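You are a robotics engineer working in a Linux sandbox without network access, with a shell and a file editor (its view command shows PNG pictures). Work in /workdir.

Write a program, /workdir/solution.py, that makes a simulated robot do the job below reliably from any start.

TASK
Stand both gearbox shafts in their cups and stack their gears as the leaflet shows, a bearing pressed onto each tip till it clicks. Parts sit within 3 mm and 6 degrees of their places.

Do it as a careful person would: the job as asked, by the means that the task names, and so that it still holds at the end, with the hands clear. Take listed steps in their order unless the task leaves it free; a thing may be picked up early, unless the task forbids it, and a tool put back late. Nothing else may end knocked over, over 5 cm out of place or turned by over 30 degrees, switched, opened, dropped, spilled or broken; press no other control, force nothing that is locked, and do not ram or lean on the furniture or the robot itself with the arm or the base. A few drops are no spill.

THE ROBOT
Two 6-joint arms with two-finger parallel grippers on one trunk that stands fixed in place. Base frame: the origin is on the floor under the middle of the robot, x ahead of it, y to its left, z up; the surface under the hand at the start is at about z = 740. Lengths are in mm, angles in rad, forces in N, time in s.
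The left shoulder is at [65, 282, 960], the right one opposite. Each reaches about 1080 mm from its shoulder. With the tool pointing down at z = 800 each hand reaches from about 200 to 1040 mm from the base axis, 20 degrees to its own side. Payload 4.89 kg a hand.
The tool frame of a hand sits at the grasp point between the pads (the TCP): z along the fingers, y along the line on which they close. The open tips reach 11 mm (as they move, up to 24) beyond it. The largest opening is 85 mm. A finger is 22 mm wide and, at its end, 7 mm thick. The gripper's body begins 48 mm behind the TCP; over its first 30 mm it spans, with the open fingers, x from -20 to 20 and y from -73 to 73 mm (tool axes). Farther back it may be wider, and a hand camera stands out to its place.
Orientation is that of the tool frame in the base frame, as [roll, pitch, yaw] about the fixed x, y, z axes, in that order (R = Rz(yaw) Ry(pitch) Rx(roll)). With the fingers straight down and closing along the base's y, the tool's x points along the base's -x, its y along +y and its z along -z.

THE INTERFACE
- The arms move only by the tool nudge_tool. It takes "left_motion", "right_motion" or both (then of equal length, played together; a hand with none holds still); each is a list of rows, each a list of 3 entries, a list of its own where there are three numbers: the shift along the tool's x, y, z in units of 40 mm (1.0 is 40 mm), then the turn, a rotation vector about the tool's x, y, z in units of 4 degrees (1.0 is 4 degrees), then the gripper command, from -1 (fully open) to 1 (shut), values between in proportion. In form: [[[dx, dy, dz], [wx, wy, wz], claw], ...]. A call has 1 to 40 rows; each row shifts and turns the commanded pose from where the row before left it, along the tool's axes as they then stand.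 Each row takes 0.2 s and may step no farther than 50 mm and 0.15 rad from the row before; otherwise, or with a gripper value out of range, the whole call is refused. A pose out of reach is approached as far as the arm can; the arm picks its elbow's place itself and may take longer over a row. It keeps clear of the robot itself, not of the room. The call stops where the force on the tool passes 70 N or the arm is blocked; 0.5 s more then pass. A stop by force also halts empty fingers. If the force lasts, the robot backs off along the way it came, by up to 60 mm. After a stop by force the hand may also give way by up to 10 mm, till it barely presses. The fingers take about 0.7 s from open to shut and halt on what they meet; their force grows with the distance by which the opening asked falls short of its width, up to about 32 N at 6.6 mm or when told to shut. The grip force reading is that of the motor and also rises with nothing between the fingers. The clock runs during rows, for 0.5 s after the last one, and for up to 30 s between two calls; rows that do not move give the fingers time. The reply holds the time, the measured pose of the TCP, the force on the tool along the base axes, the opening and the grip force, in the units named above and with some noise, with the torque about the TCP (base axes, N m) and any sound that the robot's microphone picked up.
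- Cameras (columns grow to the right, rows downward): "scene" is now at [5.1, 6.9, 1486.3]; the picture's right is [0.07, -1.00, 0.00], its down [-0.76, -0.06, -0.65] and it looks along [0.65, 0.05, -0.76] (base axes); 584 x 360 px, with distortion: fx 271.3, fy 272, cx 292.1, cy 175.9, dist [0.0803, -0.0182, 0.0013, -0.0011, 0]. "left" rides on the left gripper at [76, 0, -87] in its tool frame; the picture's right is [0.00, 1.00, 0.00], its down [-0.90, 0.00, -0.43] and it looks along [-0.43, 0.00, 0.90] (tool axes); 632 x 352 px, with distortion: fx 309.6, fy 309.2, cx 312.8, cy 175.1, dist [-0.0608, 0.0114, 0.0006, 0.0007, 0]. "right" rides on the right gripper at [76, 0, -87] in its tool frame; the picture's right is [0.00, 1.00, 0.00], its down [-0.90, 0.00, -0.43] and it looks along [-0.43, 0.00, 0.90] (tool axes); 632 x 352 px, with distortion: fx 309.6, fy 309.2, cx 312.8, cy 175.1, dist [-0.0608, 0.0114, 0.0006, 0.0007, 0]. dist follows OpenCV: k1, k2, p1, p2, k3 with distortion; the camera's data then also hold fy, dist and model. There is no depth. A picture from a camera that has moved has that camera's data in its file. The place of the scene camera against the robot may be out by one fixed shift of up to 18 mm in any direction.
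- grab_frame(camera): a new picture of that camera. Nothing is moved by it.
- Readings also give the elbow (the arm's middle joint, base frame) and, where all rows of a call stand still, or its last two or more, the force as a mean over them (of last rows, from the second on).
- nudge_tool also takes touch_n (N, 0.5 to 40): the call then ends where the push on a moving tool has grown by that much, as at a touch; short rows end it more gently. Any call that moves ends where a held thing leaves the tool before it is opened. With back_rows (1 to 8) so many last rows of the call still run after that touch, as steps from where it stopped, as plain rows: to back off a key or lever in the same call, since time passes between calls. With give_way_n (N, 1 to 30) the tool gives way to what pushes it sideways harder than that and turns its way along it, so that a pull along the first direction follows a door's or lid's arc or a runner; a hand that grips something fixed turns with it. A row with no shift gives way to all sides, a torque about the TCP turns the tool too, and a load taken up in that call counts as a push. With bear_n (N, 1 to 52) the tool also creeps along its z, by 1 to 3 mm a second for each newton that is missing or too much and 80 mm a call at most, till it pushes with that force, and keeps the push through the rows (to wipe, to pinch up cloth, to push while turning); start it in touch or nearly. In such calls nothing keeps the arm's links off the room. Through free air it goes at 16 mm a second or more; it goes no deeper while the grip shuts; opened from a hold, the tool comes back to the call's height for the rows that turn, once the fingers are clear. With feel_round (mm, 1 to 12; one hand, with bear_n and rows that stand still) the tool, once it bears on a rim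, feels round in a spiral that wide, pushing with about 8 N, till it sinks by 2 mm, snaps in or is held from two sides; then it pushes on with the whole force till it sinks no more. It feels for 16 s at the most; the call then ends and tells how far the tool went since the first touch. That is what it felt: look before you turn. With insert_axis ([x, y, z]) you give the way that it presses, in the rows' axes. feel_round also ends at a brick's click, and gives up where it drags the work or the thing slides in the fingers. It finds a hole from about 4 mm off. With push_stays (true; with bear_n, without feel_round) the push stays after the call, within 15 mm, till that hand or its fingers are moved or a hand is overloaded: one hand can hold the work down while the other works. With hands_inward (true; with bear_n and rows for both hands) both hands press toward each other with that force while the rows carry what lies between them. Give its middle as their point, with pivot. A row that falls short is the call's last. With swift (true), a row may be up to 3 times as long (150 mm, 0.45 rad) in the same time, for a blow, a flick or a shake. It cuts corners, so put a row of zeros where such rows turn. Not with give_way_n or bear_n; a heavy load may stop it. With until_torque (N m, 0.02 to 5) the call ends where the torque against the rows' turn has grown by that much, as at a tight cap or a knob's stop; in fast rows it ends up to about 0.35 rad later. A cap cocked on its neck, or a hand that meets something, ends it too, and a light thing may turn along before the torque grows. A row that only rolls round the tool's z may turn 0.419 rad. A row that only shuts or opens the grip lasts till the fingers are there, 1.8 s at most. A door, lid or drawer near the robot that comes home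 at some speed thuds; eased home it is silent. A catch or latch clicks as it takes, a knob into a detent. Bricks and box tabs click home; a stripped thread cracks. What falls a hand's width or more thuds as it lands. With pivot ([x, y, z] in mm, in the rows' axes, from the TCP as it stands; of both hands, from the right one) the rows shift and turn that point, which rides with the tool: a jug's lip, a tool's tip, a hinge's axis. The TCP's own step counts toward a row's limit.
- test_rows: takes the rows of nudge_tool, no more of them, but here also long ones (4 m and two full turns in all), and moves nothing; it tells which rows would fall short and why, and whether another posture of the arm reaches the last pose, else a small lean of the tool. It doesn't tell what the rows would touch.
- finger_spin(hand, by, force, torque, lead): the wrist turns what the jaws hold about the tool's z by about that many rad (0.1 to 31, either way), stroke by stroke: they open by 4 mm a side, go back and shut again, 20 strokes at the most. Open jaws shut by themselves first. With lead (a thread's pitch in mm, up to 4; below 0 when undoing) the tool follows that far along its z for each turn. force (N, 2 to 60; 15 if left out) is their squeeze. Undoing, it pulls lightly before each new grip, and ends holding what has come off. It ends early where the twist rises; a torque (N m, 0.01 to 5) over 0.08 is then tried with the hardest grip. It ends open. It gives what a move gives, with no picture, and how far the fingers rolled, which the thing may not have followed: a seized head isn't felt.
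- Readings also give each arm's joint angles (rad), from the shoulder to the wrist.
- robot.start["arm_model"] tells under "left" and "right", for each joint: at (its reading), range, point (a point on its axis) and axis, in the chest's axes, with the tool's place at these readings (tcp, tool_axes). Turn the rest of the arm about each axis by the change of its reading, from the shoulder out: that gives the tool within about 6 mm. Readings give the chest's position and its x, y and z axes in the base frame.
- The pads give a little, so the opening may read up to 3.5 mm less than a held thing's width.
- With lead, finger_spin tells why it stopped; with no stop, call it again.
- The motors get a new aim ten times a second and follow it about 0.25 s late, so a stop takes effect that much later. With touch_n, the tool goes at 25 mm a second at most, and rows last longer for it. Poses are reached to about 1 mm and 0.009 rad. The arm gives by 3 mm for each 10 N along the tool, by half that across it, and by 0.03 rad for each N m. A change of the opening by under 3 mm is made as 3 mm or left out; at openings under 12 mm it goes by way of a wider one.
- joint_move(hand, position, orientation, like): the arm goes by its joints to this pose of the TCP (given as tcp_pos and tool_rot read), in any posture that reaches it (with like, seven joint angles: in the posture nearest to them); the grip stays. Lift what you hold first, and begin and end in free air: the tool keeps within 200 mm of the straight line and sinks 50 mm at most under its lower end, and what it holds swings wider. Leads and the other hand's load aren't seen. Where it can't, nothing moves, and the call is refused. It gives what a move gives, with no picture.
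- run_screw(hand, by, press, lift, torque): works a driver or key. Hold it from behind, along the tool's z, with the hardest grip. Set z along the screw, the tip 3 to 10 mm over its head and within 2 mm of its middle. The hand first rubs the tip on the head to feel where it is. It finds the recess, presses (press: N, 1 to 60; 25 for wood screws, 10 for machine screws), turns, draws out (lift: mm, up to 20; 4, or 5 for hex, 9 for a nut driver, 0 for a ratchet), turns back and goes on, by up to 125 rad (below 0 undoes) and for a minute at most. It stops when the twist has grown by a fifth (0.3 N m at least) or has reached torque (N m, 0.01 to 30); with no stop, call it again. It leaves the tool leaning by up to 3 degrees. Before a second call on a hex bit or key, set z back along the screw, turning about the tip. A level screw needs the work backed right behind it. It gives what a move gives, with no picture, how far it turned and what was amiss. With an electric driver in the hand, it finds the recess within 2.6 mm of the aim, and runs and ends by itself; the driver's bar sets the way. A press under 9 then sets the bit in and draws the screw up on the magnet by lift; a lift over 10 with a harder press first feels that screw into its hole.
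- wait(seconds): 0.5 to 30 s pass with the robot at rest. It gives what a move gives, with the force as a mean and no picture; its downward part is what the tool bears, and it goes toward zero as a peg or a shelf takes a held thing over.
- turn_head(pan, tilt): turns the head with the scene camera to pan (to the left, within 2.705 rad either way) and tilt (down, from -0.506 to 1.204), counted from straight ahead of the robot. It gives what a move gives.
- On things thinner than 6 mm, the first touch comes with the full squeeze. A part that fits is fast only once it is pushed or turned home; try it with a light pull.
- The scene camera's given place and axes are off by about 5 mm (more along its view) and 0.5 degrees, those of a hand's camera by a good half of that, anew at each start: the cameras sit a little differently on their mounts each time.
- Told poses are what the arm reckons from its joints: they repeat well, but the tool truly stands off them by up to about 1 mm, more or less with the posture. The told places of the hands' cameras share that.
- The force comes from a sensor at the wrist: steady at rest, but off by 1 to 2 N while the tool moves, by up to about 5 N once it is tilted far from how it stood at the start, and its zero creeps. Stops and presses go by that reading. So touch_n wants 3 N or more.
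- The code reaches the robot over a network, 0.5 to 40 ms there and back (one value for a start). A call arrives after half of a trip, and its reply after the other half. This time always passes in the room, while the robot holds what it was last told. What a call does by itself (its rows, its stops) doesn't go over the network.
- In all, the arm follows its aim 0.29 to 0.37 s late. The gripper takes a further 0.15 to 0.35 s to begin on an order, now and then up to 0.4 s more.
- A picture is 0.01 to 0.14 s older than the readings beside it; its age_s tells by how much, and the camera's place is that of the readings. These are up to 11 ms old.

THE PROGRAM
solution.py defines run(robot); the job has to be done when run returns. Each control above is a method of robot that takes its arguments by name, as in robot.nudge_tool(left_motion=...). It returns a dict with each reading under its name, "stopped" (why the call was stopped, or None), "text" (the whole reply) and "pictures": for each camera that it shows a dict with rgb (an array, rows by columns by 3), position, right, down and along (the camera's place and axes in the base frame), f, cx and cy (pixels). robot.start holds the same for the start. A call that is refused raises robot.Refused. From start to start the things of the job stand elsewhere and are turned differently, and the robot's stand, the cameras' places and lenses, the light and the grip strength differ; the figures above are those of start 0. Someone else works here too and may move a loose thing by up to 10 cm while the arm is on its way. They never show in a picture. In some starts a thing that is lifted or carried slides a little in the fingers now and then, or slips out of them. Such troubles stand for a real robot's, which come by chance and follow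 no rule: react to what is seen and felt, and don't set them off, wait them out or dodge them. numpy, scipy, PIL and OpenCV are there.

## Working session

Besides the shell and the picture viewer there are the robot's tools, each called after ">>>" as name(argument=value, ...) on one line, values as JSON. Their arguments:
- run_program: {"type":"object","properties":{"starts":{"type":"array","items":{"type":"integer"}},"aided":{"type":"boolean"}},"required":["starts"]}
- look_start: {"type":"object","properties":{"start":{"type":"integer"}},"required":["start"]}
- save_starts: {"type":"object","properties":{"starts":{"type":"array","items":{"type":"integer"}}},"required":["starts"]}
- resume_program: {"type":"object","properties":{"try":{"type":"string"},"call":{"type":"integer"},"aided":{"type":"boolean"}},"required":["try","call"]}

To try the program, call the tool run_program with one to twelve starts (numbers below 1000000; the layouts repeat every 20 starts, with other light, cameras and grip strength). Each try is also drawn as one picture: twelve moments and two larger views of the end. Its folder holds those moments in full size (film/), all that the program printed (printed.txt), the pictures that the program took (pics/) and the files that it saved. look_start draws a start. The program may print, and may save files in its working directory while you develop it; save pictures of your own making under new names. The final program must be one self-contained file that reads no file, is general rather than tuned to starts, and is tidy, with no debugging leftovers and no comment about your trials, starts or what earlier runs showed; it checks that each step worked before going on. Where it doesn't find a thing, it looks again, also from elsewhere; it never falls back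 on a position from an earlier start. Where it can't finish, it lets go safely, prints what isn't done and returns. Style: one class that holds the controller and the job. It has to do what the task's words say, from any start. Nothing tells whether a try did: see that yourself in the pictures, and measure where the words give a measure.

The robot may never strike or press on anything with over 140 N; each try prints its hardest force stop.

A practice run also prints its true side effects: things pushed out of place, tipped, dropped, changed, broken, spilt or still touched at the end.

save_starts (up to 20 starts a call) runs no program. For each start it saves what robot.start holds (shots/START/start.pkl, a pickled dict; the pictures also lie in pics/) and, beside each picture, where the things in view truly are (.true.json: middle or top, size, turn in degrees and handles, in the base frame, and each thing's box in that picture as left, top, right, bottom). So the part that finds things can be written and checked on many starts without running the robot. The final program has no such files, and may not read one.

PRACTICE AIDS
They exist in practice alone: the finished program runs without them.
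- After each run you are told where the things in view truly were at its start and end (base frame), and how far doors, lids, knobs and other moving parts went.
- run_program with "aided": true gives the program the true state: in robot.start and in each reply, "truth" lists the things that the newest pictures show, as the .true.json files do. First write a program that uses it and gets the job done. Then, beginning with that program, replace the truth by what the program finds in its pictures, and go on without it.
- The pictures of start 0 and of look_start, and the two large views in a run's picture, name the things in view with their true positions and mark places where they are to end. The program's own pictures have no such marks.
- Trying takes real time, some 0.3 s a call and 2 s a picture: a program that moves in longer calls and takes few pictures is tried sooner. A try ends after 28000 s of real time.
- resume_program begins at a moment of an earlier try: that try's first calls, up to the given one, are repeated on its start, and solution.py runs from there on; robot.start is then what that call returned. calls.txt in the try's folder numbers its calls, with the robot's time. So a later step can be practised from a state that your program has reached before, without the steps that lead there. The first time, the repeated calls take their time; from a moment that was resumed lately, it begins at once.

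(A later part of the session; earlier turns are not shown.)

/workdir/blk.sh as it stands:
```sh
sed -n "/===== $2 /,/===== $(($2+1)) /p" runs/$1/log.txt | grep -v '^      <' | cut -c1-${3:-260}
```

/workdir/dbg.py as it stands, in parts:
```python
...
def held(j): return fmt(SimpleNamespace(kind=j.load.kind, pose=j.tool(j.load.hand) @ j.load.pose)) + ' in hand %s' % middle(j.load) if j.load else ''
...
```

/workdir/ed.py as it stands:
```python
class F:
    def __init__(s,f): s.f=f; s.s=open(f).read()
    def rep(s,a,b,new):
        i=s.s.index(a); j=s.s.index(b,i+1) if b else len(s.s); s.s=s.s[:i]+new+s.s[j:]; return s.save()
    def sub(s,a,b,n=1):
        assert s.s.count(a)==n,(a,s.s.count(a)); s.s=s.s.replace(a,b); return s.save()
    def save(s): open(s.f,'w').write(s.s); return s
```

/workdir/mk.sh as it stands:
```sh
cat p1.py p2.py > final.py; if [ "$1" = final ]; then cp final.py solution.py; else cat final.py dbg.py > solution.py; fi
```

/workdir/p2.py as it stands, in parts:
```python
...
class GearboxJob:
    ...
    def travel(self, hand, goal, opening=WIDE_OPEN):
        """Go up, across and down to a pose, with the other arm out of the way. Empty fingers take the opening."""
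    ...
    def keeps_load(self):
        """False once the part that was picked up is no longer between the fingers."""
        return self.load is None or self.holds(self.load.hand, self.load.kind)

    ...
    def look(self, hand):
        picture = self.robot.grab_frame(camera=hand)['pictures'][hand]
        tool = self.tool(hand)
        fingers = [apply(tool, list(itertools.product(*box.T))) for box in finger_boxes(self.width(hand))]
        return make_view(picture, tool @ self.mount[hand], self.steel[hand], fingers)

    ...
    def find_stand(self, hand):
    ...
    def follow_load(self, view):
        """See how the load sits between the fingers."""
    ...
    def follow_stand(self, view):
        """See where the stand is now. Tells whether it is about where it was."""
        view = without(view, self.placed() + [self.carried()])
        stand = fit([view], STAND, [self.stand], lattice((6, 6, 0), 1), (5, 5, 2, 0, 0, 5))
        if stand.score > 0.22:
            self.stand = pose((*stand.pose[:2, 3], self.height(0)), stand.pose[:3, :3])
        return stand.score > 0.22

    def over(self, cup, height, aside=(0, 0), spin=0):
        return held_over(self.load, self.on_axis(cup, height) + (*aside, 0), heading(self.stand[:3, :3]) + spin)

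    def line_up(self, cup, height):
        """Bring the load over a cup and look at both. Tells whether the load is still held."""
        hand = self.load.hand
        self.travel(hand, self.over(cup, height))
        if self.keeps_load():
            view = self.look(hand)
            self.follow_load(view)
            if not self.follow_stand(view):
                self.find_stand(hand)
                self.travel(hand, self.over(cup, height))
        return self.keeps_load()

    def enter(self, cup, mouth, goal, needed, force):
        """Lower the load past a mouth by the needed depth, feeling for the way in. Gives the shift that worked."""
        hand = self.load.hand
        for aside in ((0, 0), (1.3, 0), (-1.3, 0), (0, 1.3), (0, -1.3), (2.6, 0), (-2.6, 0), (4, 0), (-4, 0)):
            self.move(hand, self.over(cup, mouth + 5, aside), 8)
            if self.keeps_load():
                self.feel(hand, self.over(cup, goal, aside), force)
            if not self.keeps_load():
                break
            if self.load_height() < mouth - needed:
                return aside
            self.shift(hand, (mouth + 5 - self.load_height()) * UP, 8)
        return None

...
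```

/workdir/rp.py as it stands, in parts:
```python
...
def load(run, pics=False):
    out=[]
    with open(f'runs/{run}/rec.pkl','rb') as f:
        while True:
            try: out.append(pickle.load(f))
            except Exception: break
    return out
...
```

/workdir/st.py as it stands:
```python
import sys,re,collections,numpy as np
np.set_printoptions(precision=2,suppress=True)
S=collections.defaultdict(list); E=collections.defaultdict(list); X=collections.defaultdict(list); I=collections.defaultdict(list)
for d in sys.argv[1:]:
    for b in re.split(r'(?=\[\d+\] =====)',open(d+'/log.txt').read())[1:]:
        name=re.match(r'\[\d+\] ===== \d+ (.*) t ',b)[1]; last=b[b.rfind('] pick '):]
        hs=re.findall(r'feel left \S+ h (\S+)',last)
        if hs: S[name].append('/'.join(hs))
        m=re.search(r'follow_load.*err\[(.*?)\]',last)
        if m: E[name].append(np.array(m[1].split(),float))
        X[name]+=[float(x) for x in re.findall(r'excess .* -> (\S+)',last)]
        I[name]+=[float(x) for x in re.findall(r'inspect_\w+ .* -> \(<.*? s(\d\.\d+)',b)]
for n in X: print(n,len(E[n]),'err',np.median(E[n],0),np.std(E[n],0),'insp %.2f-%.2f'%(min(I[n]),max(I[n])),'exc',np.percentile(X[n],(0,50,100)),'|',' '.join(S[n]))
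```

```bash
cd /workdir && cat > e.py <<'EOF'
from ed import F
F('p2.py').rep('    def line_up','    def enter','''    def line_up(self, cup, height):
        """Bring the load over a cup and look at both. Tells whether the load is still held."""
        hand = self.load.hand
        for searched in (False, True):
            self.travel(hand, self.over(cup, height))
            if not self.keeps_load():
                break
            view = self.look(hand)
            self.follow_load(view)
            if self.follow_stand(view) or searched:
                break
            self.find_stand(hand)
        return self.keeps_load()

''')
EOF
python e.py && sh mk.sh && python -c "import solution" && df -h /workdir | tail -1 && du -sh runs
```

```text
/dev/vda        252G  7.5G   74G  10% /
5.2G	runs
```

>>> run_program(starts=[40,41,42,43,44,45,46,47,48,49,53,54], aided=false)

```text
start 40: the program ran to its end; ended at 1028 s after 634 calls; force stops 0; side effects: none; picture: runs/028_start40/film.png
truly, at the start (base frame, mm): pinion shaft middle [764.0, 112.0, 762.0], turned 160.0 degrees; flanged shaft middle [766.0, -52.0, 763.0], turned 147.0 degrees; thrust washer middle [545.0, 170.0, 764.0], turned -90.0 degrees; drilled gear middle [586.0, 180.0, 755.0], turned -34.0 degrees; thrust washer middle [545.0, 230.0, 764.0], turned -90.0 degrees; necked gear middle [620.0, 270.0, 759.0], turned -90.0 degrees; shaft collar middle [477.0, 453.0, 744.0], turned 173.0 degrees; small gear middle [620.0, 345.0, 755.0], turned -90.0 degrees; thrust washer middle [545.0, 290.0, 764.0], turned -90.0 degrees; gear bush middle [496.0, -240.0, 751.0], turned -105.0 degrees; large drilled gear middle [620.0, -140.0, 755.0], turned -90.0 degrees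; thrust washer middle [545.0, -110.0, 764.0], turned -90.0 degrees; necked gear middle [620.0, -225.0, 759.0], turned -90.0 degrees; shaft collar middle [584.0, -374.0, 744.0], turned -95.0 degrees; plain gear middle [681.0, -299.0, 755.0], turned 124.0 degrees; large plain gear middle [763.0, -226.0, 755.0], turned -104.0 degrees
truly, at the end (base frame, mm): pinion shaft middle [635.0, 85.0, 822.0], turned 175.0 degrees; flanged shaft middle [635.0, -25.0, 822.0], turned -1.0 degrees; drilled gear middle [635.0, 85.0, 814.0], turned -37.0 degrees; thrust washer middle [635.0, 85.0, 863.0], turned -90.0 degrees; necked gear middle [635.0, 85.0, 832.0], turned -64.0 degrees; shaft collar middle [635.0, 85.0, 846.0], turned 172.0 degrees; small gear middle [635.0, 85.0, 856.0], turned -68.0 degrees; large drilled gear middle [636.0, -25.0, 802.0], turned -89.0 degrees; thrust washer middle [635.0, -25.0, 863.0], turned -90.0 degrees; necked gear middle [635.0, -25.0, 820.0], turned -63.0 degrees; plain gear middle [635.0, -25.0, 844.0], turned 120.0 degrees; large plain gear middle [635.0, -25.0, 856.0], turned -125.0 degrees; shaft bearing middle [635.0, 85.0, 870.0], turned 96.0 degrees; shaft bearing middle [635.0, -25.0, 870.0], turned -112.0 degrees; yellow cloth middle [604.0, -628.0, 760.0], its own corners [[671.0, -530.0, 741.0], [599.0, -591.0, 741.0], [466.0, -629.0, 741.0], [706.0, -703.0, 741.0]], 32% lying open
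Both shafts are built and both bearings have clicked.
cpu 92 rss 210

start 41: the program ran to its end; ended at 1071 s after 655 calls; force stops 0; side effects: none; picture: runs/028_start41/film.png
truly, at the start (base frame, mm): pinion shaft middle [864.0, 62.0, 762.0], turned 160.0 degrees; flanged shaft middle [866.0, -102.0, 763.0], turned 147.0 degrees; thrust washer middle [645.0, 120.0, 764.0], turned -90.0 degrees; drilled gear middle [689.0, 132.0, 755.0], turned -170.0 degrees; thrust washer middle [645.0, 180.0, 764.0], turned -90.0 degrees; necked gear middle [720.0, 220.0, 759.0], turned -90.0 degrees; shaft collar middle [494.0, 140.0, 744.0], turned -69.0 degrees; small gear middle [720.0, 295.0, 755.0], turned -90.0 degrees; thrust washer middle [645.0, 240.0, 764.0], turned -90.0 degrees; gear bush middle [517.0, -344.0, 746.0], turned -40.0 degrees; large drilled gear middle [883.0, -325.0, 755.0], turned -18.0 degrees; thrust washer middle [645.0, -160.0, 764.0], turned -90.0 degrees; necked gear middle [730.0, -167.0, 759.0], turned 158.0 degrees; shaft collar middle [629.0, -88.0, 753.0], turned -71.0 degrees; plain gear middle [747.0, -367.0, 755.0], turned 101.0 degrees; large plain gear middle [805.0, -250.0, 755.0], turned -90.0 degrees
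truly, at the end (base frame, mm): pinion shaft middle [735.0, 35.0, 822.0], turned 177.0 degrees; flanged shaft middle [735.0, -75.0, 822.0], turned 3.0 degrees; drilled gear middle [735.0, 35.0, 814.0], turned -172.0 degrees; thrust washer middle [735.0, 35.0, 863.0], turned -90.0 degrees; necked gear middle [735.0, 35.0, 832.0], turned -62.0 degrees; shaft collar middle [735.0, 35.0, 846.0], turned -69.0 degrees; small gear middle [735.0, 35.0, 856.0], turned -59.0 degrees; large drilled gear middle [736.0, -75.0, 802.0], turned -17.0 degrees; thrust washer middle [735.0, -75.0, 863.0], turned -89.0 degrees; necked gear middle [735.0, -75.0, 820.0], turned 123.0 degrees; shaft collar middle [735.0, -75.0, 834.0], turned -70.0 degrees; plain gear middle [735.0, -75.0, 844.0], turned 180.0 degrees; large plain gear middle [735.0, -75.0, 856.0], turned -54.0 degrees; shaft bearing middle [735.0, 35.0, 870.0], turned 7.0 degrees; shaft bearing middle [735.0, -75.0, 870.0], turned 131.0 degrees; yellow cloth middle [704.0, -678.0, 760.0], its own corners [[771.0, -580.0, 741.0], [699.0, -641.0, 741.0], [566.0, -679.0, 741.0], [806.0, -753.0, 741.0]], 32% lying open
Both shafts are built and both bearings have clicked.
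cpu 59 rss 210

start 42: the program ran to its end; ended at 1049 s after 641 calls; force stops 0; side effects: none; picture: runs/028_start42/film.png
truly, at the start (base frame, mm): pinion shaft middle [764.0, 62.0, 762.0], turned 160.0 degrees; flanged shaft middle [766.0, -102.0, 763.0], turned 147.0 degrees; thrust washer middle [545.0, 120.0, 764.0], turned -90.0 degrees; drilled gear middle [639.0, 131.0, 755.0], turned -167.0 degrees; thrust washer middle [545.0, 180.0, 764.0], turned -90.0 degrees; necked gear middle [637.0, 230.0, 759.0], turned -52.0 degrees; shaft collar middle [509.0, 331.0, 753.0], turned 42.0 degrees; small gear middle [634.0, 291.0, 755.0], turned 59.0 degrees; thrust washer middle [545.0, 240.0, 764.0], turned -90.0 degrees; gear bush middle [430.0, 7.0, 746.0], turned -48.0 degrees; large drilled gear middle [657.0, -193.0, 755.0], turned -151.0 degrees; thrust washer middle [545.0, -160.0, 764.0], turned -90.0 degrees; necked gear middle [696.0, -278.0, 759.0], turned 177.0 degrees; shaft collar middle [429.0, -222.0, 744.0], turned 91.0 degrees; plain gear middle [771.0, -270.0, 755.0], turned 178.0 degrees; large plain gear middle [707.0, -351.0, 755.0], turned 8.0 degrees
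truly, at the end (base frame, mm): pinion shaft middle [635.0, 35.0, 822.0], turned 177.0 degrees; flanged shaft middle [635.0, -75.0, 822.0], turned 0.0 degrees; thrust washer middle [635.0, 35.0, 863.0], turned -91.0 degrees; drilled gear middle [635.0, 36.0, 814.0], turned -168.0 degrees; necked gear middle [635.0, 35.0, 832.0], turned -59.0 degrees; shaft collar middle [635.0, 35.0, 846.0], turned -4.0 degrees; small gear middle [635.0, 35.0, 856.0], turned 59.0 degrees; large drilled gear middle [635.0, -74.0, 802.0], turned -151.0 degrees; thrust washer middle [635.0, -75.0, 863.0], turned -90.0 degrees; necked gear middle [635.0, -75.0, 820.0], turned -177.0 degrees; plain gear middle [635.0, -75.0, 844.0], turned 178.0 degrees; large plain gear middle [635.0, -75.0, 856.0], turned -63.0 degrees; shaft bearing middle [635.0, 35.0, 870.0], turned 162.0 degrees; shaft bearing middle [635.0, -75.0, 870.0], turned 143.0 degrees; yellow cloth middle [604.0, -677.0, 760.0], its own corners [[672.0, -580.0, 741.0], [600.0, -641.0, 741.0], [466.0, -679.0, 741.0], [706.0, -753.0, 741.0]], 32% lying open
Both shafts are built and both bearings have clicked.
cpu 59 rss 212

start 43: the program ran to its end; ended at 1072 s after 661 calls; force stops 0; side effects: none; picture: runs/028_start43/film.png
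truly, at the start (base frame, mm): pinion shaft middle [864.0, 162.0, 762.0], turned 160.0 degrees; flanged shaft middle [866.0, -2.0, 763.0], turned 147.0 degrees; thrust washer middle [645.0, 220.0, 764.0], turned -90.0 degrees; drilled gear middle [720.0, 240.0, 755.0], turned -90.0 degrees; thrust washer middle [645.0, 280.0, 764.0], turned -90.0 degrees; necked gear middle [720.0, 320.0, 759.0], turned -90.0 degrees; shaft collar middle [674.0, 440.0, 753.0], turned -101.0 degrees; small gear middle [720.0, 395.0, 755.0], turned -90.0 degrees; thrust washer middle [645.0, 340.0, 764.0], turned -90.0 degrees; gear bush middle [614.0, -125.0, 755.0], turned -129.0 degrees; large drilled gear middle [720.0, -90.0, 755.0], turned -90.0 degrees; thrust washer middle [645.0, -60.0, 764.0], turned -90.0 degrees; necked gear middle [750.0, -166.0, 759.0], turned -117.0 degrees; shaft collar middle [499.0, -170.0, 744.0], turned -19.0 degrees; plain gear middle [720.0, -250.0, 755.0], turned -90.0 degrees; large plain gear middle [836.0, -152.0, 755.0], turned 70.0 degrees
truly, at the end (base frame, mm): pinion shaft middle [735.0, 135.0, 822.0], turned 178.0 degrees; flanged shaft middle [735.0, 25.0, 822.0], turned -3.0 degrees; thrust washer middle [735.0, 135.0, 863.0], turned -88.0 degrees; drilled gear middle [735.0, 135.0, 814.0], turned -91.0 degrees; necked gear middle [735.0, 135.0, 832.0], turned -62.0 degrees; shaft collar middle [735.0, 135.0, 846.0], turned 170.0 degrees; small gear middle [735.0, 135.0, 856.0], turned -58.0 degrees; large drilled gear middle [736.0, 25.0, 802.0], turned -92.0 degrees; thrust washer middle [735.0, 25.0, 863.0], turned -91.0 degrees; necked gear middle [735.0, 25.0, 820.0], turned -125.0 degrees; plain gear middle [735.0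, 25.0, 844.0], turned -60.0 degrees; large plain gear middle [735.0, 25.0, 856.0], turned 53.0 degrees; shaft bearing middle [735.0, 135.0, 870.0], turned -40.0 degrees; shaft bearing middle [735.0, 25.0, 870.0], turned -104.0 degrees; yellow cloth middle [704.0, -578.0, 760.0], its own corners [[771.0, -480.0, 741.0], [699.0, -541.0, 741.0], [566.0, -579.0, 741.0], [806.0, -653.0, 741.0]], 32% lying open
Both shafts are built and both bearings have clicked.
cpu 62 rss 212

start 44: the program ran to its end; ended at 1049 s after 639 calls; force stops 0; side effects: none; picture: runs/028_start44/film.png
truly, at the start (base frame, mm): pinion shaft middle [764.0, 62.0, 762.0], turned 160.0 degrees; flanged shaft middle [766.0, -102.0, 763.0], turned 147.0 degrees; thrust washer middle [545.0, 120.0, 764.0], turned -90.0 degrees; drilled gear middle [597.0, 133.0, 755.0], turned 162.0 degrees; thrust washer middle [545.0, 180.0, 764.0], turned -90.0 degrees; necked gear middle [620.0, 220.0, 759.0], turned -90.0 degrees; shaft collar middle [451.0, 133.0, 744.0], turned -58.0 degrees; small gear middle [620.0, 295.0, 755.0], turned -90.0 degrees; thrust washer middle [545.0, 240.0, 764.0], turned -90.0 degrees; gear bush middle [519.0, -163.0, 755.0], turned 162.0 degrees; large drilled gear middle [620.0, -190.0, 755.0], turned -90.0 degrees; thrust washer middle [545.0, -160.0, 764.0], turned -90.0 degrees; necked gear middle [701.0, -172.0, 759.0], turned -98.0 degrees; shaft collar middle [535.0, 16.0, 753.0], turned 45.0 degrees; plain gear middle [624.0, -369.0, 755.0], turned 176.0 degrees; large plain gear middle [783.0, -212.0, 755.0], turned 62.0 degrees
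truly, at the end (base frame, mm): pinion shaft middle [635.0, 35.0, 822.0], turned 178.0 degrees; flanged shaft middle [635.0, -75.0, 822.0], turned -1.0 degrees; drilled gear middle [635.0, 35.0, 814.0], turned 160.0 degrees; necked gear middle [635.0, 35.0, 832.0], turned -64.0 degrees; shaft collar middle [635.0, 35.0, 846.0], turned -58.0 degrees; small gear middle [635.0, 35.0, 856.0], turned -58.0 degrees; thrust washer middle [635.0, 35.0, 863.0], turned -89.0 degrees; large drilled gear middle [635.0, -74.0, 802.0], turned -91.0 degrees; thrust washer middle [635.0, -75.0, 863.0], turned -90.0 degrees; necked gear middle [635.0, -75.0, 820.0], turned -118.0 degrees; plain gear middle [635.0, -75.0, 844.0], turned 120.0 degrees; large plain gear middle [635.0, -75.0, 856.0], turned 57.0 degrees; shaft bearing middle [635.0, 35.0, 870.0], turned -25.0 degrees; shaft bearing middle [635.0, -75.0, 870.0], turned 82.0 degrees; yellow cloth middle [604.0, -678.0, 760.0], its own corners [[671.0, -580.0, 741.0], [599.0, -641.0, 741.0], [466.0, -679.0, 741.0], [706.0, -753.0, 741.0]], 32% lying open
Both shafts are built and both bearings have clicked.
cpu 62 rss 210

start 45: the program ran to its end; ended at 1064 s after 657 calls; force stops 0; side effects: none; picture: runs/028_start45/film.png
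truly, at the start (base frame, mm): pinion shaft middle [764.0, 62.0, 762.0], turned 160.0 degrees; flanged shaft middle [766.0, -102.0, 763.0], turned 147.0 degrees; thrust washer middle [545.0, 120.0, 764.0], turned -90.0 degrees; drilled gear middle [620.0, 140.0, 755.0], turned -90.0 degrees; thrust washer middle [545.0, 180.0, 764.0], turned -90.0 degrees; necked gear middle [620.0, 220.0, 759.0], turned -90.0 degrees; shaft collar middle [442.0, 72.0, 744.0], turned -99.0 degrees; small gear middle [646.0, 291.0, 755.0], turned -90.0 degrees; thrust washer middle [545.0, 240.0, 764.0], turned -90.0 degrees; gear bush middle [391.0, -73.0, 746.0], turned 26.0 degrees; large drilled gear middle [620.0, -190.0, 755.0], turned -90.0 degrees; thrust washer middle [545.0, -160.0, 764.0], turned -90.0 degrees; necked gear middle [620.0, -275.0, 759.0], turned -90.0 degrees; shaft collar middle [467.0, -42.0, 744.0], turned -30.0 degrees; plain gear middle [643.0, -351.0, 755.0], turned -19.0 degrees; large plain gear middle [690.0, -238.0, 755.0], turned 2.0 degrees
truly, at the end (base frame, mm): pinion shaft middle [635.0, 35.0, 822.0], turned 177.0 degrees; flanged shaft middle [635.0, -75.0, 822.0], turned -1.0 degrees; thrust washer middle [635.0, 35.0, 863.0], turned -89.0 degrees; drilled gear middle [635.0, 35.0, 814.0], turned -91.0 degrees; necked gear middle [635.0, 35.0, 832.0], turned -64.0 degrees; shaft collar middle [635.0, 35.0, 846.0], turned -99.0 degrees; small gear middle [635.0, 35.0, 856.0], turned -59.0 degrees; large drilled gear middle [635.0, -74.0, 802.0], turned -90.0 degrees; thrust washer middle [635.0, -74.0, 863.0], turned -90.0 degrees; necked gear middle [635.0, -74.0, 820.0], turned -63.0 degrees; plain gear middle [635.0, -75.0,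 844.0], turned 0.0 degrees; large plain gear middle [635.0, -74.0, 856.0], turned 2.0 degrees; shaft bearing middle [635.0, 35.0, 870.0], turned 69.0 degrees; shaft bearing middle [635.0, -75.0, 870.0], turned 141.0 degrees; yellow cloth middle [604.0, -677.0, 760.0], its own corners [[672.0, -580.0, 741.0], [600.0, -641.0, 741.0], [466.0, -679.0, 741.0], [706.0, -753.0, 741.0]], 32% lying open
Both shafts are built and both bearings have clicked.
cpu 56 rss 213

start 46: the program ran to its end; ended at 1056 s after 628 calls; force stops 0; side effects: none; picture: runs/028_start46/film.png
truly, at the start (base frame, mm): pinion shaft middle [714.0, -38.0, 762.0], turned 160.0 degrees; flanged shaft middle [716.0, -202.0, 763.0], turned 147.0 degrees; thrust washer middle [495.0, 20.0, 764.0], turned -90.0 degrees; drilled gear middle [449.0, 0.0, 753.0], turned 152.0 degrees; thrust washer middle [495.0, 80.0, 764.0], turned -90.0 degrees; necked gear middle [577.0, 44.0, 759.0], turned -149.0 degrees; shaft collar middle [413.0, 77.0, 744.0], turned 16.0 degrees; small gear middle [592.0, 194.0, 755.0], turned 146.0 degrees; thrust washer middle [495.0, 140.0, 764.0], turned -90.0 degrees; gear bush middle [378.0, -280.0, 746.0], turned -89.0 degrees; large drilled gear middle [578.0, -337.0, 755.0], turned 164.0 degrees; thrust washer middle [495.0, -260.0, 764.0], turned -90.0 degrees; necked gear middle [720.0, -466.0, 759.0], turned 124.0 degrees; shaft collar middle [381.0, -189.0, 744.0], turned 112.0 degrees; plain gear middle [730.0, -351.0, 755.0], turned -121.0 degrees; large plain gear middle [655.0, -350.0, 755.0], turned -90.0 degrees
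truly, at the end (base frame, mm): pinion shaft middle [585.0, -65.0, 822.0], turned 175.0 degrees; flanged shaft middle [585.0, -175.0, 822.0], turned -1.0 degrees; drilled gear middle [585.0, -65.0, 814.0], turned 154.0 degrees; necked gear middle [585.0, -65.0, 832.0], turned -129.0 degrees; shaft collar middle [585.0, -65.0, 846.0], turned 16.0 degrees; small gear middle [585.0, -65.0, 856.0], turned 179.0 degrees; thrust washer middle [585.0, -65.0, 863.0], turned -91.0 degrees; large drilled gear middle [586.0, -175.0, 802.0], turned 162.0 degrees; thrust washer middle [585.0, -175.0, 863.0], turned -88.0 degrees; necked gear middle [585.0, -175.0, 820.0], turned 57.0 degrees; plain gear middle [586.0, -175.0, 844.0], turned -122.0 degrees; large plain gear middle [585.0, -175.0, 856.0], turned -58.0 degrees; shaft bearing middle [585.0, -65.0, 870.0], turned -167.0 degrees; shaft bearing middle [585.0, -175.0, 870.0], turned -116.0 degrees; yellow cloth middle [554.0, -778.0, 760.0], its own corners [[621.0, -680.0, 741.0], [549.0, -741.0, 741.0], [416.0, -779.0, 741.0], [656.0, -853.0, 741.0]], 32% lying open
Both shafts are built and both bearings have clicked.
cpu 63 rss 214

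start 47: the program ran to its end; ended at 1032 s after 634 calls; force stops 0; side effects: none; picture: runs/028_start47/film.png
truly, at the start (base frame, mm): pinion shaft middle [714.0, 62.0, 762.0], turned 160.0 degrees; flanged shaft middle [716.0, -102.0, 763.0], turned 147.0 degrees; thrust washer middle [495.0, 120.0, 764.0], turned -90.0 degrees; drilled gear middle [567.0, 124.0, 755.0], turned -75.0 degrees; thrust washer middle [495.0, 180.0, 764.0], turned -90.0 degrees; necked gear middle [591.0, 244.0, 759.0], turned 60.0 degrees; shaft collar middle [457.0, 405.0, 744.0], turned -17.0 degrees; small gear middle [594.0, 313.0, 755.0], turned -161.0 degrees; thrust washer middle [495.0, 240.0, 764.0], turned -90.0 degrees; gear bush middle [513.0, -302.0, 755.0], turned -23.0 degrees; large drilled gear middle [610.0, -177.0, 755.0], turned 51.0 degrees; thrust washer middle [495.0, -160.0, 764.0], turned -90.0 degrees; necked gear middle [611.0, -291.0, 759.0], turned 109.0 degrees; shaft collar middle [355.0, -333.0, 744.0], turned -177.0 degrees; plain gear middle [709.0, -334.0, 755.0], turned 85.0 degrees; large plain gear middle [726.0, -258.0, 755.0], turned 123.0 degrees
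truly, at the end (base frame, mm): pinion shaft middle [585.0, 35.0, 822.0], turned 179.0 degrees; flanged shaft middle [585.0, -75.0, 822.0], turned -1.0 degrees; thrust washer middle [585.0, 35.0, 863.0], turned -90.0 degrees; drilled gear middle [585.0, 35.0, 814.0], turned -60.0 degrees; necked gear middle [585.0, 35.0, 832.0], turned 60.0 degrees; shaft collar middle [585.0, 35.0, 846.0], turned -15.0 degrees; small gear middle [585.0, 35.0, 856.0], turned 180.0 degrees; large drilled gear middle [585.0, -75.0, 802.0], turned 52.0 degrees; thrust washer middle [585.0, -75.0, 863.0], turned -90.0 degrees; necked gear middle [585.0, -75.0, 820.0], turned 117.0 degrees; plain gear middle [585.0, -75.0, 844.0], turned 120.0 degrees; large plain gear middle [585.0, -75.0, 856.0], turned 123.0 degrees; shaft bearing middle [585.0, 35.0, 870.0], turned 18.0 degrees; shaft bearing middle [585.0, -75.0, 870.0], turned 0.0 degrees; yellow cloth middle [554.0, -677.0, 760.0], its own corners [[622.0, -580.0, 741.0], [550.0, -641.0, 741.0], [416.0, -679.0, 741.0], [656.0, -753.0, 741.0]], 32% lying open
Both shafts are built and both bearings have clicked.
cpu 63 rss 213

start 48: the program ran to its end; ended at 1019 s after 621 calls; force stops 0; side effects: none; picture: runs/028_start48/film.png
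truly, at the start (base frame, mm): pinion shaft middle [764.0, 112.0, 762.0], turned 159.0 degrees; flanged shaft middle [766.0, -52.0, 763.0], turned 147.0 degrees; thrust washer middle [545.0, 170.0, 764.0], turned -90.0 degrees; drilled gear middle [578.0, 169.0, 755.0], turned -167.0 degrees; thrust washer middle [545.0, 230.0, 764.0], turned -90.0 degrees; necked gear middle [620.0, 270.0, 759.0], turned -90.0 degrees; shaft collar middle [587.0, 457.0, 744.0], turned 151.0 degrees; small gear middle [620.0, 345.0, 755.0], turned -90.0 degrees; thrust washer middle [545.0, 290.0, 764.0], turned -90.0 degrees; gear bush middle [493.0, -352.0, 746.0], turned 76.0 degrees; large drilled gear middle [782.0, -200.0, 755.0], turned 178.0 degrees; thrust washer middle [545.0, -110.0, 764.0], turned -90.0 degrees; necked gear middle [620.0, -182.0, 759.0], turned -111.0 degrees; shaft collar middle [539.0, 43.0, 753.0], turned -7.0 degrees; plain gear middle [620.0, -300.0, 755.0], turned -90.0 degrees; large plain gear middle [784.0, -284.0, 755.0], turned 171.0 degrees
truly, at the end (base frame, mm): pinion shaft middle [635.0, 85.0, 822.0], turned 174.0 degrees; flanged shaft middle [635.0, -25.0, 822.0], turned 0.0 degrees; drilled gear middle [635.0, 85.0, 814.0], turned -139.0 degrees; necked gear middle [635.0, 85.0, 832.0], turned -69.0 degrees; shaft collar middle [635.0, 85.0, 846.0], turned 151.0 degrees; small gear middle [635.0, 85.0, 856.0], turned -70.0 degrees; thrust washer middle [635.0, 85.0, 863.0], turned -90.0 degrees; large drilled gear middle [635.0, -25.0, 802.0], turned 177.0 degrees; thrust washer middle [635.0, -25.0, 863.0], turned -89.0 degrees; necked gear middle [635.0, -25.0, 820.0], turned -118.0 degrees; plain gear middle [635.0, -25.0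, 844.0], turned -57.0 degrees; large plain gear middle [635.0, -25.0, 856.0], turned -175.0 degrees; shaft bearing middle [635.0, 85.0, 870.0], turned -116.0 degrees; shaft bearing middle [635.0, -25.0, 870.0], turned 38.0 degrees; yellow cloth middle [604.0, -628.0, 760.0], its own corners [[671.0, -530.0, 741.0], [599.0, -591.0, 741.0], [466.0, -629.0, 741.0], [706.0, -703.0, 741.0]], 32% lying open
Both shafts are built and both bearings have clicked.
cpu 54 rss 209

start 49: the program ran to its end; ended at 1070 s after 634 calls; force stops 0; side effects: none; picture: runs/028_start49/film.png
truly, at the start (base frame, mm): pinion shaft middle [814.0, 162.0, 762.0], turned 160.0 degrees; flanged shaft middle [816.0, -1.0, 763.0], turned 147.0 degrees; thrust washer middle [595.0, 220.0, 764.0], turned -90.0 degrees; drilled gear middle [588.0, 181.0, 755.0], turned -79.0 degrees; thrust washer middle [595.0, 280.0, 764.0], turned -90.0 degrees; necked gear middle [704.0, 311.0, 759.0], turned -123.0 degrees; shaft collar middle [474.0, 284.0, 744.0], turned 49.0 degrees; small gear middle [671.0, 422.0, 755.0], turned -86.0 degrees; thrust washer middle [595.0, 340.0, 764.0], turned -90.0 degrees; gear bush middle [515.0, -51.0, 746.0], turned 150.0 degrees; large drilled gear middle [670.0, -90.0, 755.0], turned -90.0 degrees; thrust washer middle [595.0, -60.0, 764.0], turned -90.0 degrees; necked gear middle [671.0, -232.0, 759.0], turned 119.0 degrees; shaft collar middle [463.0, 64.0, 744.0], turned -122.0 degrees; plain gear middle [825.0, -109.0, 755.0], turned -112.0 degrees; large plain gear middle [753.0, -77.0, 755.0], turned 95.0 degrees
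truly, at the end (base frame, mm): pinion shaft middle [685.0, 135.0, 822.0], turned 179.0 degrees; flanged shaft middle [685.0, 25.0, 822.0], turned 0.0 degrees; drilled gear middle [685.0, 135.0, 814.0], turned -112.0 degrees; thrust washer middle [685.0, 135.0, 863.0], turned -91.0 degrees; necked gear middle [685.0, 135.0, 832.0], turned -124.0 degrees; shaft collar middle [685.0, 135.0, 846.0], turned 50.0 degrees; small gear middle [685.0, 135.0, 856.0], turned -119.0 degrees; large drilled gear middle [686.0, 25.0, 802.0], turned -90.0 degrees; thrust washer middle [685.0, 25.0, 863.0], turned -90.0 degrees; necked gear middle [685.0, 25.0, 820.0], turned 118.0 degrees; plain gear middle [685.0, 25.0, 844.0], turned -123.0 degrees; large plain gear middle [685.0, 25.0, 856.0], turned 117.0 degrees; shaft bearing middle [685.0, 135.0, 870.0], turned -115.0 degrees; shaft bearing middle [685.0, 25.0, 870.0], turned -6.0 degrees; yellow cloth middle [654.0, -577.0, 760.0], its own corners [[722.0, -479.0, 741.0], [649.0, -541.0, 741.0], [516.0, -579.0, 741.0], [756.0, -653.0, 741.0]], 32% lying open
Both shafts are built and both bearings have clicked.
cpu 56 rss 217

start 53: the program ran to its end; ended at 1059 s after 651 calls; force stops 0; side effects: none; picture: runs/028_start53/film.png
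truly, at the start (base frame, mm): pinion shaft middle [714.0, 162.0, 762.0], turned 160.0 degrees; flanged shaft middle [716.0, -2.0, 763.0], turned 147.0 degrees; thrust washer middle [495.0, 220.0, 764.0], turned -90.0 degrees; drilled gear middle [476.0, 178.0, 755.0], turned 20.0 degrees; thrust washer middle [495.0, 280.0, 764.0], turned -90.0 degrees; necked gear middle [570.0, 320.0, 759.0], turned -90.0 degrees; shaft collar middle [376.0, 342.0, 744.0], turned 166.0 degrees; small gear middle [574.0, 378.0, 755.0], turned -109.0 degrees; thrust washer middle [495.0, 340.0, 764.0], turned -90.0 degrees; gear bush middle [475.0, -84.0, 755.0], turned 98.0 degrees; large drilled gear middle [572.0, -102.0, 755.0], turned -102.0 degrees; thrust washer middle [495.0, -60.0, 764.0], turned -90.0 degrees; necked gear middle [570.0, -175.0, 759.0], turned -90.0 degrees; shaft collar middle [416.0, -136.0, 744.0], turned -67.0 degrees; plain gear middle [728.0, -158.0, 755.0], turned -22.0 degrees; large plain gear middle [655.0, -150.0, 755.0], turned -90.0 degrees
truly, at the end (base frame, mm): pinion shaft middle [585.0, 135.0, 822.0], turned 180.0 degrees; flanged shaft middle [585.0, 25.0, 822.0], turned 0.0 degrees; drilled gear middle [585.0, 135.0, 814.0], turned 5.0 degrees; necked gear middle [585.0, 135.0, 832.0], turned -59.0 degrees; shaft collar middle [585.0, 135.0, 846.0], turned 166.0 degrees; small gear middle [585.0, 135.0, 856.0], turned -122.0 degrees; thrust washer middle [585.0, 135.0, 863.0], turned -90.0 degrees; large drilled gear middle [585.0, 26.0, 802.0], turned -97.0 degrees; thrust washer middle [585.0, 25.0, 863.0], turned -90.0 degrees; necked gear middle [585.0, 25.0, 820.0], turned -119.0 degrees; plain gear middle [585.0, 25.0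, 844.0], turned -2.0 degrees; large plain gear middle [585.0, 25.0, 856.0], turned -56.0 degrees; shaft bearing middle [585.0, 135.0, 870.0], turned 170.0 degrees; shaft bearing middle [585.0, 25.0, 870.0], turned 111.0 degrees; yellow cloth middle [554.0, -578.0, 760.0], its own corners [[621.0, -480.0, 741.0], [549.0, -541.0, 741.0], [416.0, -579.0, 741.0], [656.0, -653.0, 741.0]], 32% lying open
Both shafts are built and both bearings have clicked.
cpu 54 rss 210

start 54: the program ran to its end; ended at 1051 s after 652 calls; force stops 0; side effects: none; picture: runs/028_start54/film.png
truly, at the start (base frame, mm): pinion shaft middle [764.0, 112.0, 762.0], turned 160.0 degrees; flanged shaft middle [766.0, -52.0, 763.0], turned 147.0 degrees; thrust washer middle [545.0, 170.0, 764.0], turned -90.0 degrees; drilled gear middle [609.0, 188.0, 755.0], turned -15.0 degrees; thrust washer middle [545.0, 230.0, 764.0], turned -90.0 degrees; necked gear middle [620.0, 270.0, 759.0], turned -90.0 degrees; shaft collar middle [521.0, 334.0, 753.0], turned -155.0 degrees; small gear middle [639.0, 342.0, 755.0], turned 4.0 degrees; thrust washer middle [545.0, 290.0, 764.0], turned -90.0 degrees; gear bush middle [370.0, -74.0, 746.0], turned 50.0 degrees; large drilled gear middle [693.0, -121.0, 755.0], turned 72.0 degrees; thrust washer middle [545.0, -110.0, 764.0], turned -90.0 degrees; necked gear middle [620.0, -225.0, 759.0], turned -90.0 degrees; shaft collar middle [601.0, -281.0, 753.0], turned -113.0 degrees; plain gear middle [766.0, -284.0, 755.0], turned 79.0 degrees; large plain gear middle [705.0, -200.0, 755.0], turned -90.0 degrees
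truly, at the end (base frame, mm): pinion shaft middle [635.0, 85.0, 822.0], turned 177.0 degrees; flanged shaft middle [635.0, -25.0, 822.0], turned -2.0 degrees; thrust washer middle [635.0, 85.0, 863.0], turned -90.0 degrees; drilled gear middle [635.0, 85.0, 814.0], turned -15.0 degrees; necked gear middle [635.0, 85.0, 832.0], turned -64.0 degrees; shaft collar middle [635.0, 85.0, 846.0], turned -156.0 degrees; small gear middle [635.0, 85.0, 856.0], turned -1.0 degrees; large drilled gear middle [635.0, -25.0, 802.0], turned 86.0 degrees; thrust washer middle [635.0, -25.0, 863.0], turned -90.0 degrees; necked gear middle [635.0, -25.0, 820.0], turned -63.0 degrees; plain gear middle [635.0, -25.0, 844.0], turned 55.0 degrees; large plain gear middle [635.0, -25.0, 856.0], turned -57.0 degrees; shaft bearing middle [635.0, 85.0, 870.0], turned -68.0 degrees; shaft bearing middle [635.0, -25.0, 870.0], turned 107.0 degrees; yellow cloth middle [604.0, -628.0, 760.0], its own corners [[671.0, -530.0, 741.0], [599.0, -591.0, 741.0], [466.0, -629.0, 741.0], [706.0, -703.0, 741.0]], 32% lying open
Both shafts are built and both bearings have clicked.
cpu 54 rss 214
```

```bash
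cd /workdir && cp p1.py p1_028.py && cp p2.py p2_028.py && python an.py runs/028_* 2>&1 | cut -c1-220 | head -100; cat an.py
```

```text
##### runs/028_start40 Both shafts are built and both bearings have clicked. cpu 92 rss 210
##### runs/028_start41 Both shafts are built and both bearings have clicked. cpu 59 rss 210
[513] ===== 15 large plain gear t 861.4 | inspect_ring last_look! pick! inspect_ring! notice inspect_ring last_look pick enter pass_shoulder deliver excess
##### runs/028_start42 Both shafts are built and both bearings have clicked. cpu 59 rss 212
[337] ===== 9 bush t 572.5 | inspect_ring last_look pick ! deliver! notice inspect_ring last_look pick enter pass_shoulder deliver excess
##### runs/028_start43 Both shafts are built and both bearings have clicked. cpu 62 rss 212
[231] ===== 5 blue necked gear t 408.7 | inspect_ring last_look! pick! inspect_ring! notice inspect_ring last_look pick enter pass_shoulder deliver excess
##### runs/028_start44 Both shafts are built and both bearings have clicked. cpu 62 rss 210
[85] ===== 0 pinion shaft t 132.7 | inspect_shaft gauge_shaft last_look pick enter deliver excess
##### runs/028_start45 Both shafts are built and both bearings have clicked. cpu 56 rss 213
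[231] ===== 5 blue necked gear t 409.2 | inspect_ring last_look pick enter pass_shoulder deliver excess jog excess
##### runs/028_start46 Both shafts are built and both bearings have clicked. cpu 63 rss 214
##### runs/028_start47 Both shafts are built and both bearings have clicked. cpu 63 rss 213
[419] ===== 12 steel necked gear t 710.1 | inspect_ring last_look! pick! inspect_ring! notice inspect_ring last_look pick enter pass_shoulder deliver excess
##### runs/028_start48 Both shafts are built and both bearings have clicked. cpu 54 rss 209
[119] ===== 1 flanged shaft t 208.2 | inspect_shaft gauge_shaft last_look pick enter deliver excess
##### runs/028_start49 Both shafts are built and both bearings have clicked. cpu 56 rss 217
[185] ===== 3 drilled gear t 332.0 | inspect_ring last_look pick ! deliver! notice inspect_ring last_look pick enter pass_shoulder deliver excess
##### runs/028_start53 Both shafts are built and both bearings have clicked. cpu 54 rss 210
[85] ===== 0 pinion shaft t 132.8 | inspect_shaft gauge_shaft last_look pick enter deliver excess
[370] ===== 10 large drilled gear t 624.6 | inspect_ring last_look pick ! deliver! notice inspect_ring last_look pick enter pass_shoulder deliver excess
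##### runs/028_start54 Both shafts are built and both bearings have clicked. cpu 54 rss 214
import sys,re,glob
# prints only the install blocks that were not plain
for d in sys.argv[1:]:
    txt=open(d+'/log.txt').read(); blocks=re.split(r'(?=\[\d+\] =====)',txt)
    print('#####',d,open(d+'/printed.txt').read().strip().replace('\n',' ')[:150])
    for b in blocks[1:]:
        odd=b.count('] inspect_')!=1 or 'jog' in b or 'put_back' in b or 'False' in b or re.search(r'enter .*-> (None|\((?!0,0))',b) or re.search(r'! (?!snap)',b)
        if odd:
            ls=[l for l in b.splitlines() if not l.startswith('      <')]
            print(ls[0],'|',' '.join(re.sub(r'\[\d+\]\s+','',l).split(' ')[0]+('!' if 'False' in l or '-> (None' in l or 'last_look  -> None' in l else '') for l in ls[1:] if not re.search(r'feel left|touch|follow_|plan_grasp',l)))
```

View /workdir/runs/028_start46/film.png

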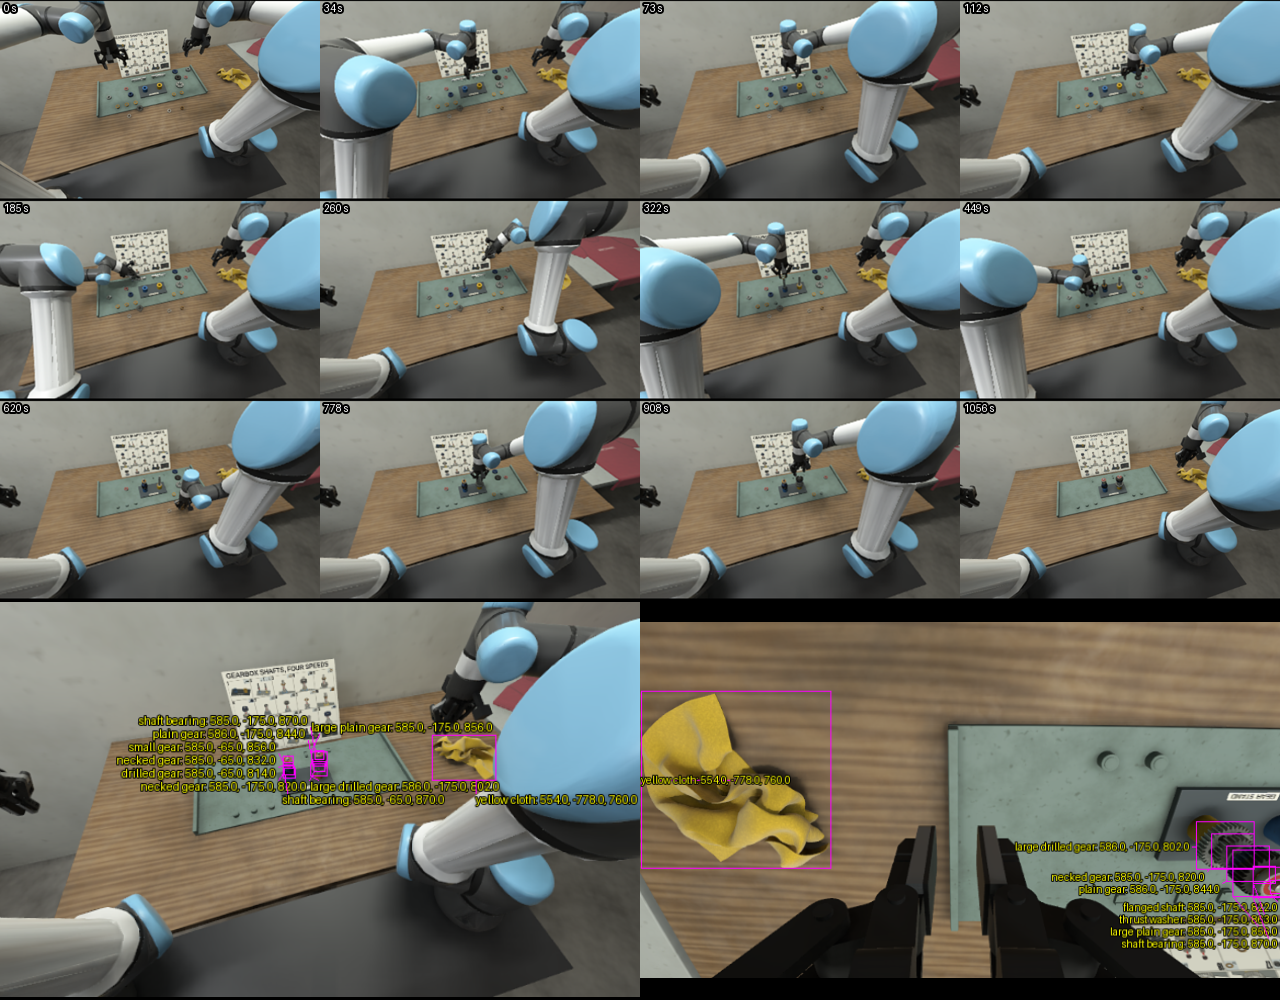

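```bash
cd /workdir && ls runs/028_start46/film | head -20; python - <<'EOF'
import cv2
im=cv2.imread('runs/028_start46/film.png'); c=im[700:820,220:420]; cv2.imwrite('v/a.png',cv2.resize(c,None,fx=6,fy=6,interpolation=cv2.INTER_CUBIC))
EOF
sh blk.sh 028_start44 0 170; sh blk.sh 028_start48 1 170; sh blk.sh 028_start53 0 170; python st.py runs/028_* 2>/dev/null | cut -c1-200 | head -60
```

```text
00_0s.png
01_34s.png
02_73s.png
03_112s.png
04_185s.png
05_260s.png
06_322s.png
07_449s.png
08_620s.png
09_778s.png
10_908s.png
11_1056s.png
[85] ===== 0 pinion shaft t 132.7
[91] inspect_shaft <pinion shaft [764.9  61.6 763.5] lean[-93.7   1.4] s0.47> -> (<pinion shaft [764.8  61.9 763.4] lean[-95.    0.7] s0.48>,(v,v,v))  
[91] plan_grasp  -> <yaw 89 lean[-47.    0.4] open 25 room 3.2 cost 2.1 z 776.4>  
[95] touch left [764.8  58.9 787.7] 28 0 # -> 770.9  
[100] touch left [765.1  99.7 784.1] 28 0 # -> 770.1  
[100] gauge_shaft <pinion shaft [764.8  61.9 762.4] lean[-91.1   0.7] s0.48> <yaw 89 lean[-47.    0.4] open 25 room 3.2 cost 2.1 z 776.4> -> None  
[100] plan_grasp  -> <yaw 89 lean[-47.    0.4] open 25 room 3.2 cost 2.1 z 775.8>  
[105] last_look  -> <pinion shaft [765.1  63.3 762.4] lean[-91.1   0.8] s0.53>  
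[107] pick  -> True <pinion shaft [765.   62.9 778.6] lean[-91.    1.1] s0.00> in hand [-0.6  0.  18.8] 
[111] follow_load v -> None <pinion shaft [635.3  35.4 862.1] lean[-0.1  0. ] s0.00> in hand [-0.5 -0.  18.9] 
[111] follow_stand v -> True [636.  -19.8 793.3] 
[114]       feel left 25.8 h -3.2 F [0.7, -2.8, -2.2] [0.24, 0.13, 0.25] <pinion shaft [636.2  35.2 849.1] lean[0. 0.] s0.00> in hand [-0.5 -0.  18.9]
[119]       feel left 2.6 h -26.4 F [-0.4, -0.7, -0.5] [0.34, 0.05, 0.28] <pinion shaft [636.8  35.1 825.9] lean[0.1 0.1] s0.00> in hand [-0.5 -0.  18.9]
[119] enter 0 0 -29 -> (1.3,0)  
[119] deliver 0 -> True  
[125] touch left [635.8  35.2 893.3] 17 0 # -> 880.9  
[125] excess left pinion shaft 0 0 -> -0.4  
[125] ===== 1 flanged shaft t 224.6
[119] ===== 1 flanged shaft t 208.2
[127] inspect_shaft <flanged shaft [765.6 -51.6 763.4] lean[96.2  3.4] s0.48> -> (<flanged shaft [765.7 -52.  761.4] lean[93.2  0.7] s0.59>,(v,v,v))  
[127] plan_grasp  -> <yaw -89 lean[47.   0.4] open 25 room 2.5 cost 5.5 z 774.5>  
[131] touch right [765.7 -49.  785.5] 28 0 # -> 771.2  
[136] touch right [766.  -89.9 783.2] 28 0 # -> 769.2  
[136] gauge_shaft <flanged shaft [765.7 -52.  762.7] lean[92.8  0.7] s0.59> <yaw -89 lean[47.   0.4] open 25 room 2.5 cost 5.5 z 774.5> -> None  
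[136] plan_grasp  -> <yaw -89 lean[47.   0.4] open 25 room 2.5 cost 5.5 z 775.9>  
[141] last_look  -> <flanged shaft [766.4 -51.9 762.5] lean[92.8  2.2] s0.52>  
[143] pick  -> True <flanged shaft [766.2 -52.  778.5] lean[92.7  0.9] s0.00> in hand [ 0.1  0.  20.5] 
[147] follow_load v -> None <flanged shaft [635.1 -25.6 862.8] lean[0.2 0. ] s0.00> in hand [ 0.1 -0.  20.5] 
[147] follow_stand v -> True [635.1  30.3 792.7] 
[150]       feel left 26.3 h -2.7 F [-0.5, -0.4, -0.3] [-0.01, 0.0, 0.01] <flanged shaft [634.8 -24.9 849. ] lean[ 0.2 -0.2] s0.00> in hand [ 0.1 -0.  20.5]
[154]       feel left 26.5 h -2.5 F [-0.5, -0.1, 0.4] [0.02, 0.15, 0.02] <flanged shaft [635.5 -25.1 849.2] lean[ 0.2 -0.1] s0.00> in hand [ 0.1 -0.  20.5]
[157]       feel left 1.6 h -28.2 F [-0.5, -0.3, -1.6] [0.04, -0.02, 0.04] <flanged shaft [635.  -24.9 823.5] lean[ 0.2 -0.2] s0.00> in hand [ 0.1 -0.  20.5]
[157] enter 1 0 -29 -> (-1.3,0)  
[157] deliver 1 -> True  
[163] touch right [634.9 -24.7 892.7] 17 0 # -> 880.3  
[163] excess right flanged shaft 1 0 -> -0.4  
[163] ===== 2 thrust washer t 281.2
[85] ===== 0 pinion shaft t 132.8
[91] inspect_shaft <pinion shaft [714.5 161.2 764.1] lean[-93.5   1.2] s0.46> -> (<pinion shaft [715.  161.1 762.4] lean[-94.9   0.3] s0.48>,(v,v,v))  
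[91] plan_grasp  -> <yaw 89 lean[-47.    0.1] open 25 room 3.8 cost 1.0 z 775.4>  
[95] touch left [715.  158.1 786.6] 28 0 # -> 770.8  
[100] touch left [715.1 198.9 783.1] 28 0 # -> 769.5  
[100] gauge_shaft <pinion shaft [715.  161.1 762.3] lean[-91.8   0.3] s0.48> <yaw 89 lean[-47.    0.1] open 25 room 3.8 cost 1.0 z 775.4> -> None  
[100] plan_grasp  -> <yaw 89 lean[-47.    0.1] open 25 room 3.8 cost 1.0 z 775.6>  
[105] last_look  -> <pinion shaft [715.1 162.7 762.3] lean[-91.8   0.9] s0.49>  
[107] pick  -> True <pinion shaft [715.2 162.4 778.3] lean[-91.8   0. ] s0.00> in hand [-0.8  0.  18.3] 
[111] follow_load v -> None <pinion shaft [585.6 134.2 860.9] lean[-0.2 -0.3] s0.00> in hand [-0.4  0.  18.7] 
[111] follow_stand v -> True [585.8  79.5 792.9] 
[114]       feel left 26.5 h -2.4 F [1.2, 6.4, -0.6] [-0.51, 0.42, -0.59] <pinion shaft [585.  134.7 849.5] lean[-0.1 -0.1] s0.00> in hand [-0.4  0.  18.7]
[118]       feel left 27.8 h -1.1 F [2.1, 5.6, -0.5] [-0.58, 0.35, -0.62] <pinion shaft [586.9 134.7 850.8] lean[-0.2 -0.1] s0.00> in hand [-0.4  0.  18.7]
[121] enter 0 0 -29 -> (-1.3,0)  
[121] deliver 0 -> True  
[127] touch left [585.6 134.5 892.9] 17 0 # -> 880.5  
[127] excess left pinion shaft 0 0 -> -0.4  
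[127] ===== 1 flanged shaft t 219.7
pinion shaft 0 err nan nan insp 0.44-0.51 exc [-0.8 -0.6 -0.3] | -3.2/-26.4 -27.2 -2.4/-1.1
flanged shaft 0 err nan nan insp 0.43-0.67 exc [-0.8 -0.6 -0.4] | -27.2 -2.7/-2.5/-28.2 -27.4
thrust washer 0 err nan nan insp 0.67-0.86 exc [-0.4 -0.1  0.3] | 24.3 73.4 25.1 71.5
drilled gear 0 err nan nan insp 0.63-0.89 exc [-0.4 -0.1  0.3] | 
blue necked gear 0 err nan nan insp 0.69-0.85 exc [-0.4 -0.2 41.9] | 71.2/67.3 71.0/67.8 67.6 71.3/68.0 70.8/67.5 70.0/70.7/70.5/70.1/70.8/70.5/70.4/70.2 70.9 70.7/31.2 70.0/67.0 69.9/66.5
collar 0 err nan nan insp 0.44-0.74 exc [-0.3 -0.1  0.4] | 70.7
small gear 0 err nan nan insp 0.63-0.95 exc [-0.3 -0.1  0.2] | 71.7/67.8 71.8/68.2 70.6/67.3 70.0/66.7 70.9/67.2 71.0/68.0 69.3/69.1 71.0 67.5 68.5 66.8
bush 0 err nan nan insp 0.40-0.88 exc [-1.1 -1.  -0.7] | 69.6 70.4
large drilled gear 0 err nan nan insp 0.79-1.05 exc [-0.3 -0.   0.2] | 
steel necked gear 0 err nan nan insp 0.54-0.82 exc [-0.4 -0.2  0. ] | 70.8/67.5 70.4/70.7/70.6/66.6 70.0/68.8 70.0/70.8/69.3/69.2/71.1/69.1/68.8 70.9/69.4 70.8/67.7 68.3 67.9 21.8 70.1/70.1/67.5 70.3/
plain gear 0 err nan nan insp 0.53-0.76 exc [-0.4 -0.1  0.1] | 71.2/70.8/68.9 70.7 70.3/67.1 69.7 69.2 70.6/68.3 71.3/68.1 70.2 69.9 69.3/69.5/70.5/69.5/71.1/70.8/71.2/69.6
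large plain gear 0 err nan nan insp 0.55-0.78 exc [-0.3 -0.1  0. ] | 68.9 71.2/68.8 70.2/70.4/68.8 68.1 69.5/70.6 72.2/69.1/69.2/70.9/68.7 67.4 71.5 70.8/68.0 71.4/67.9
bearing 0 err nan nan insp 0.67-0.86 exc [-0.4 -0.1  0.2] | 
```

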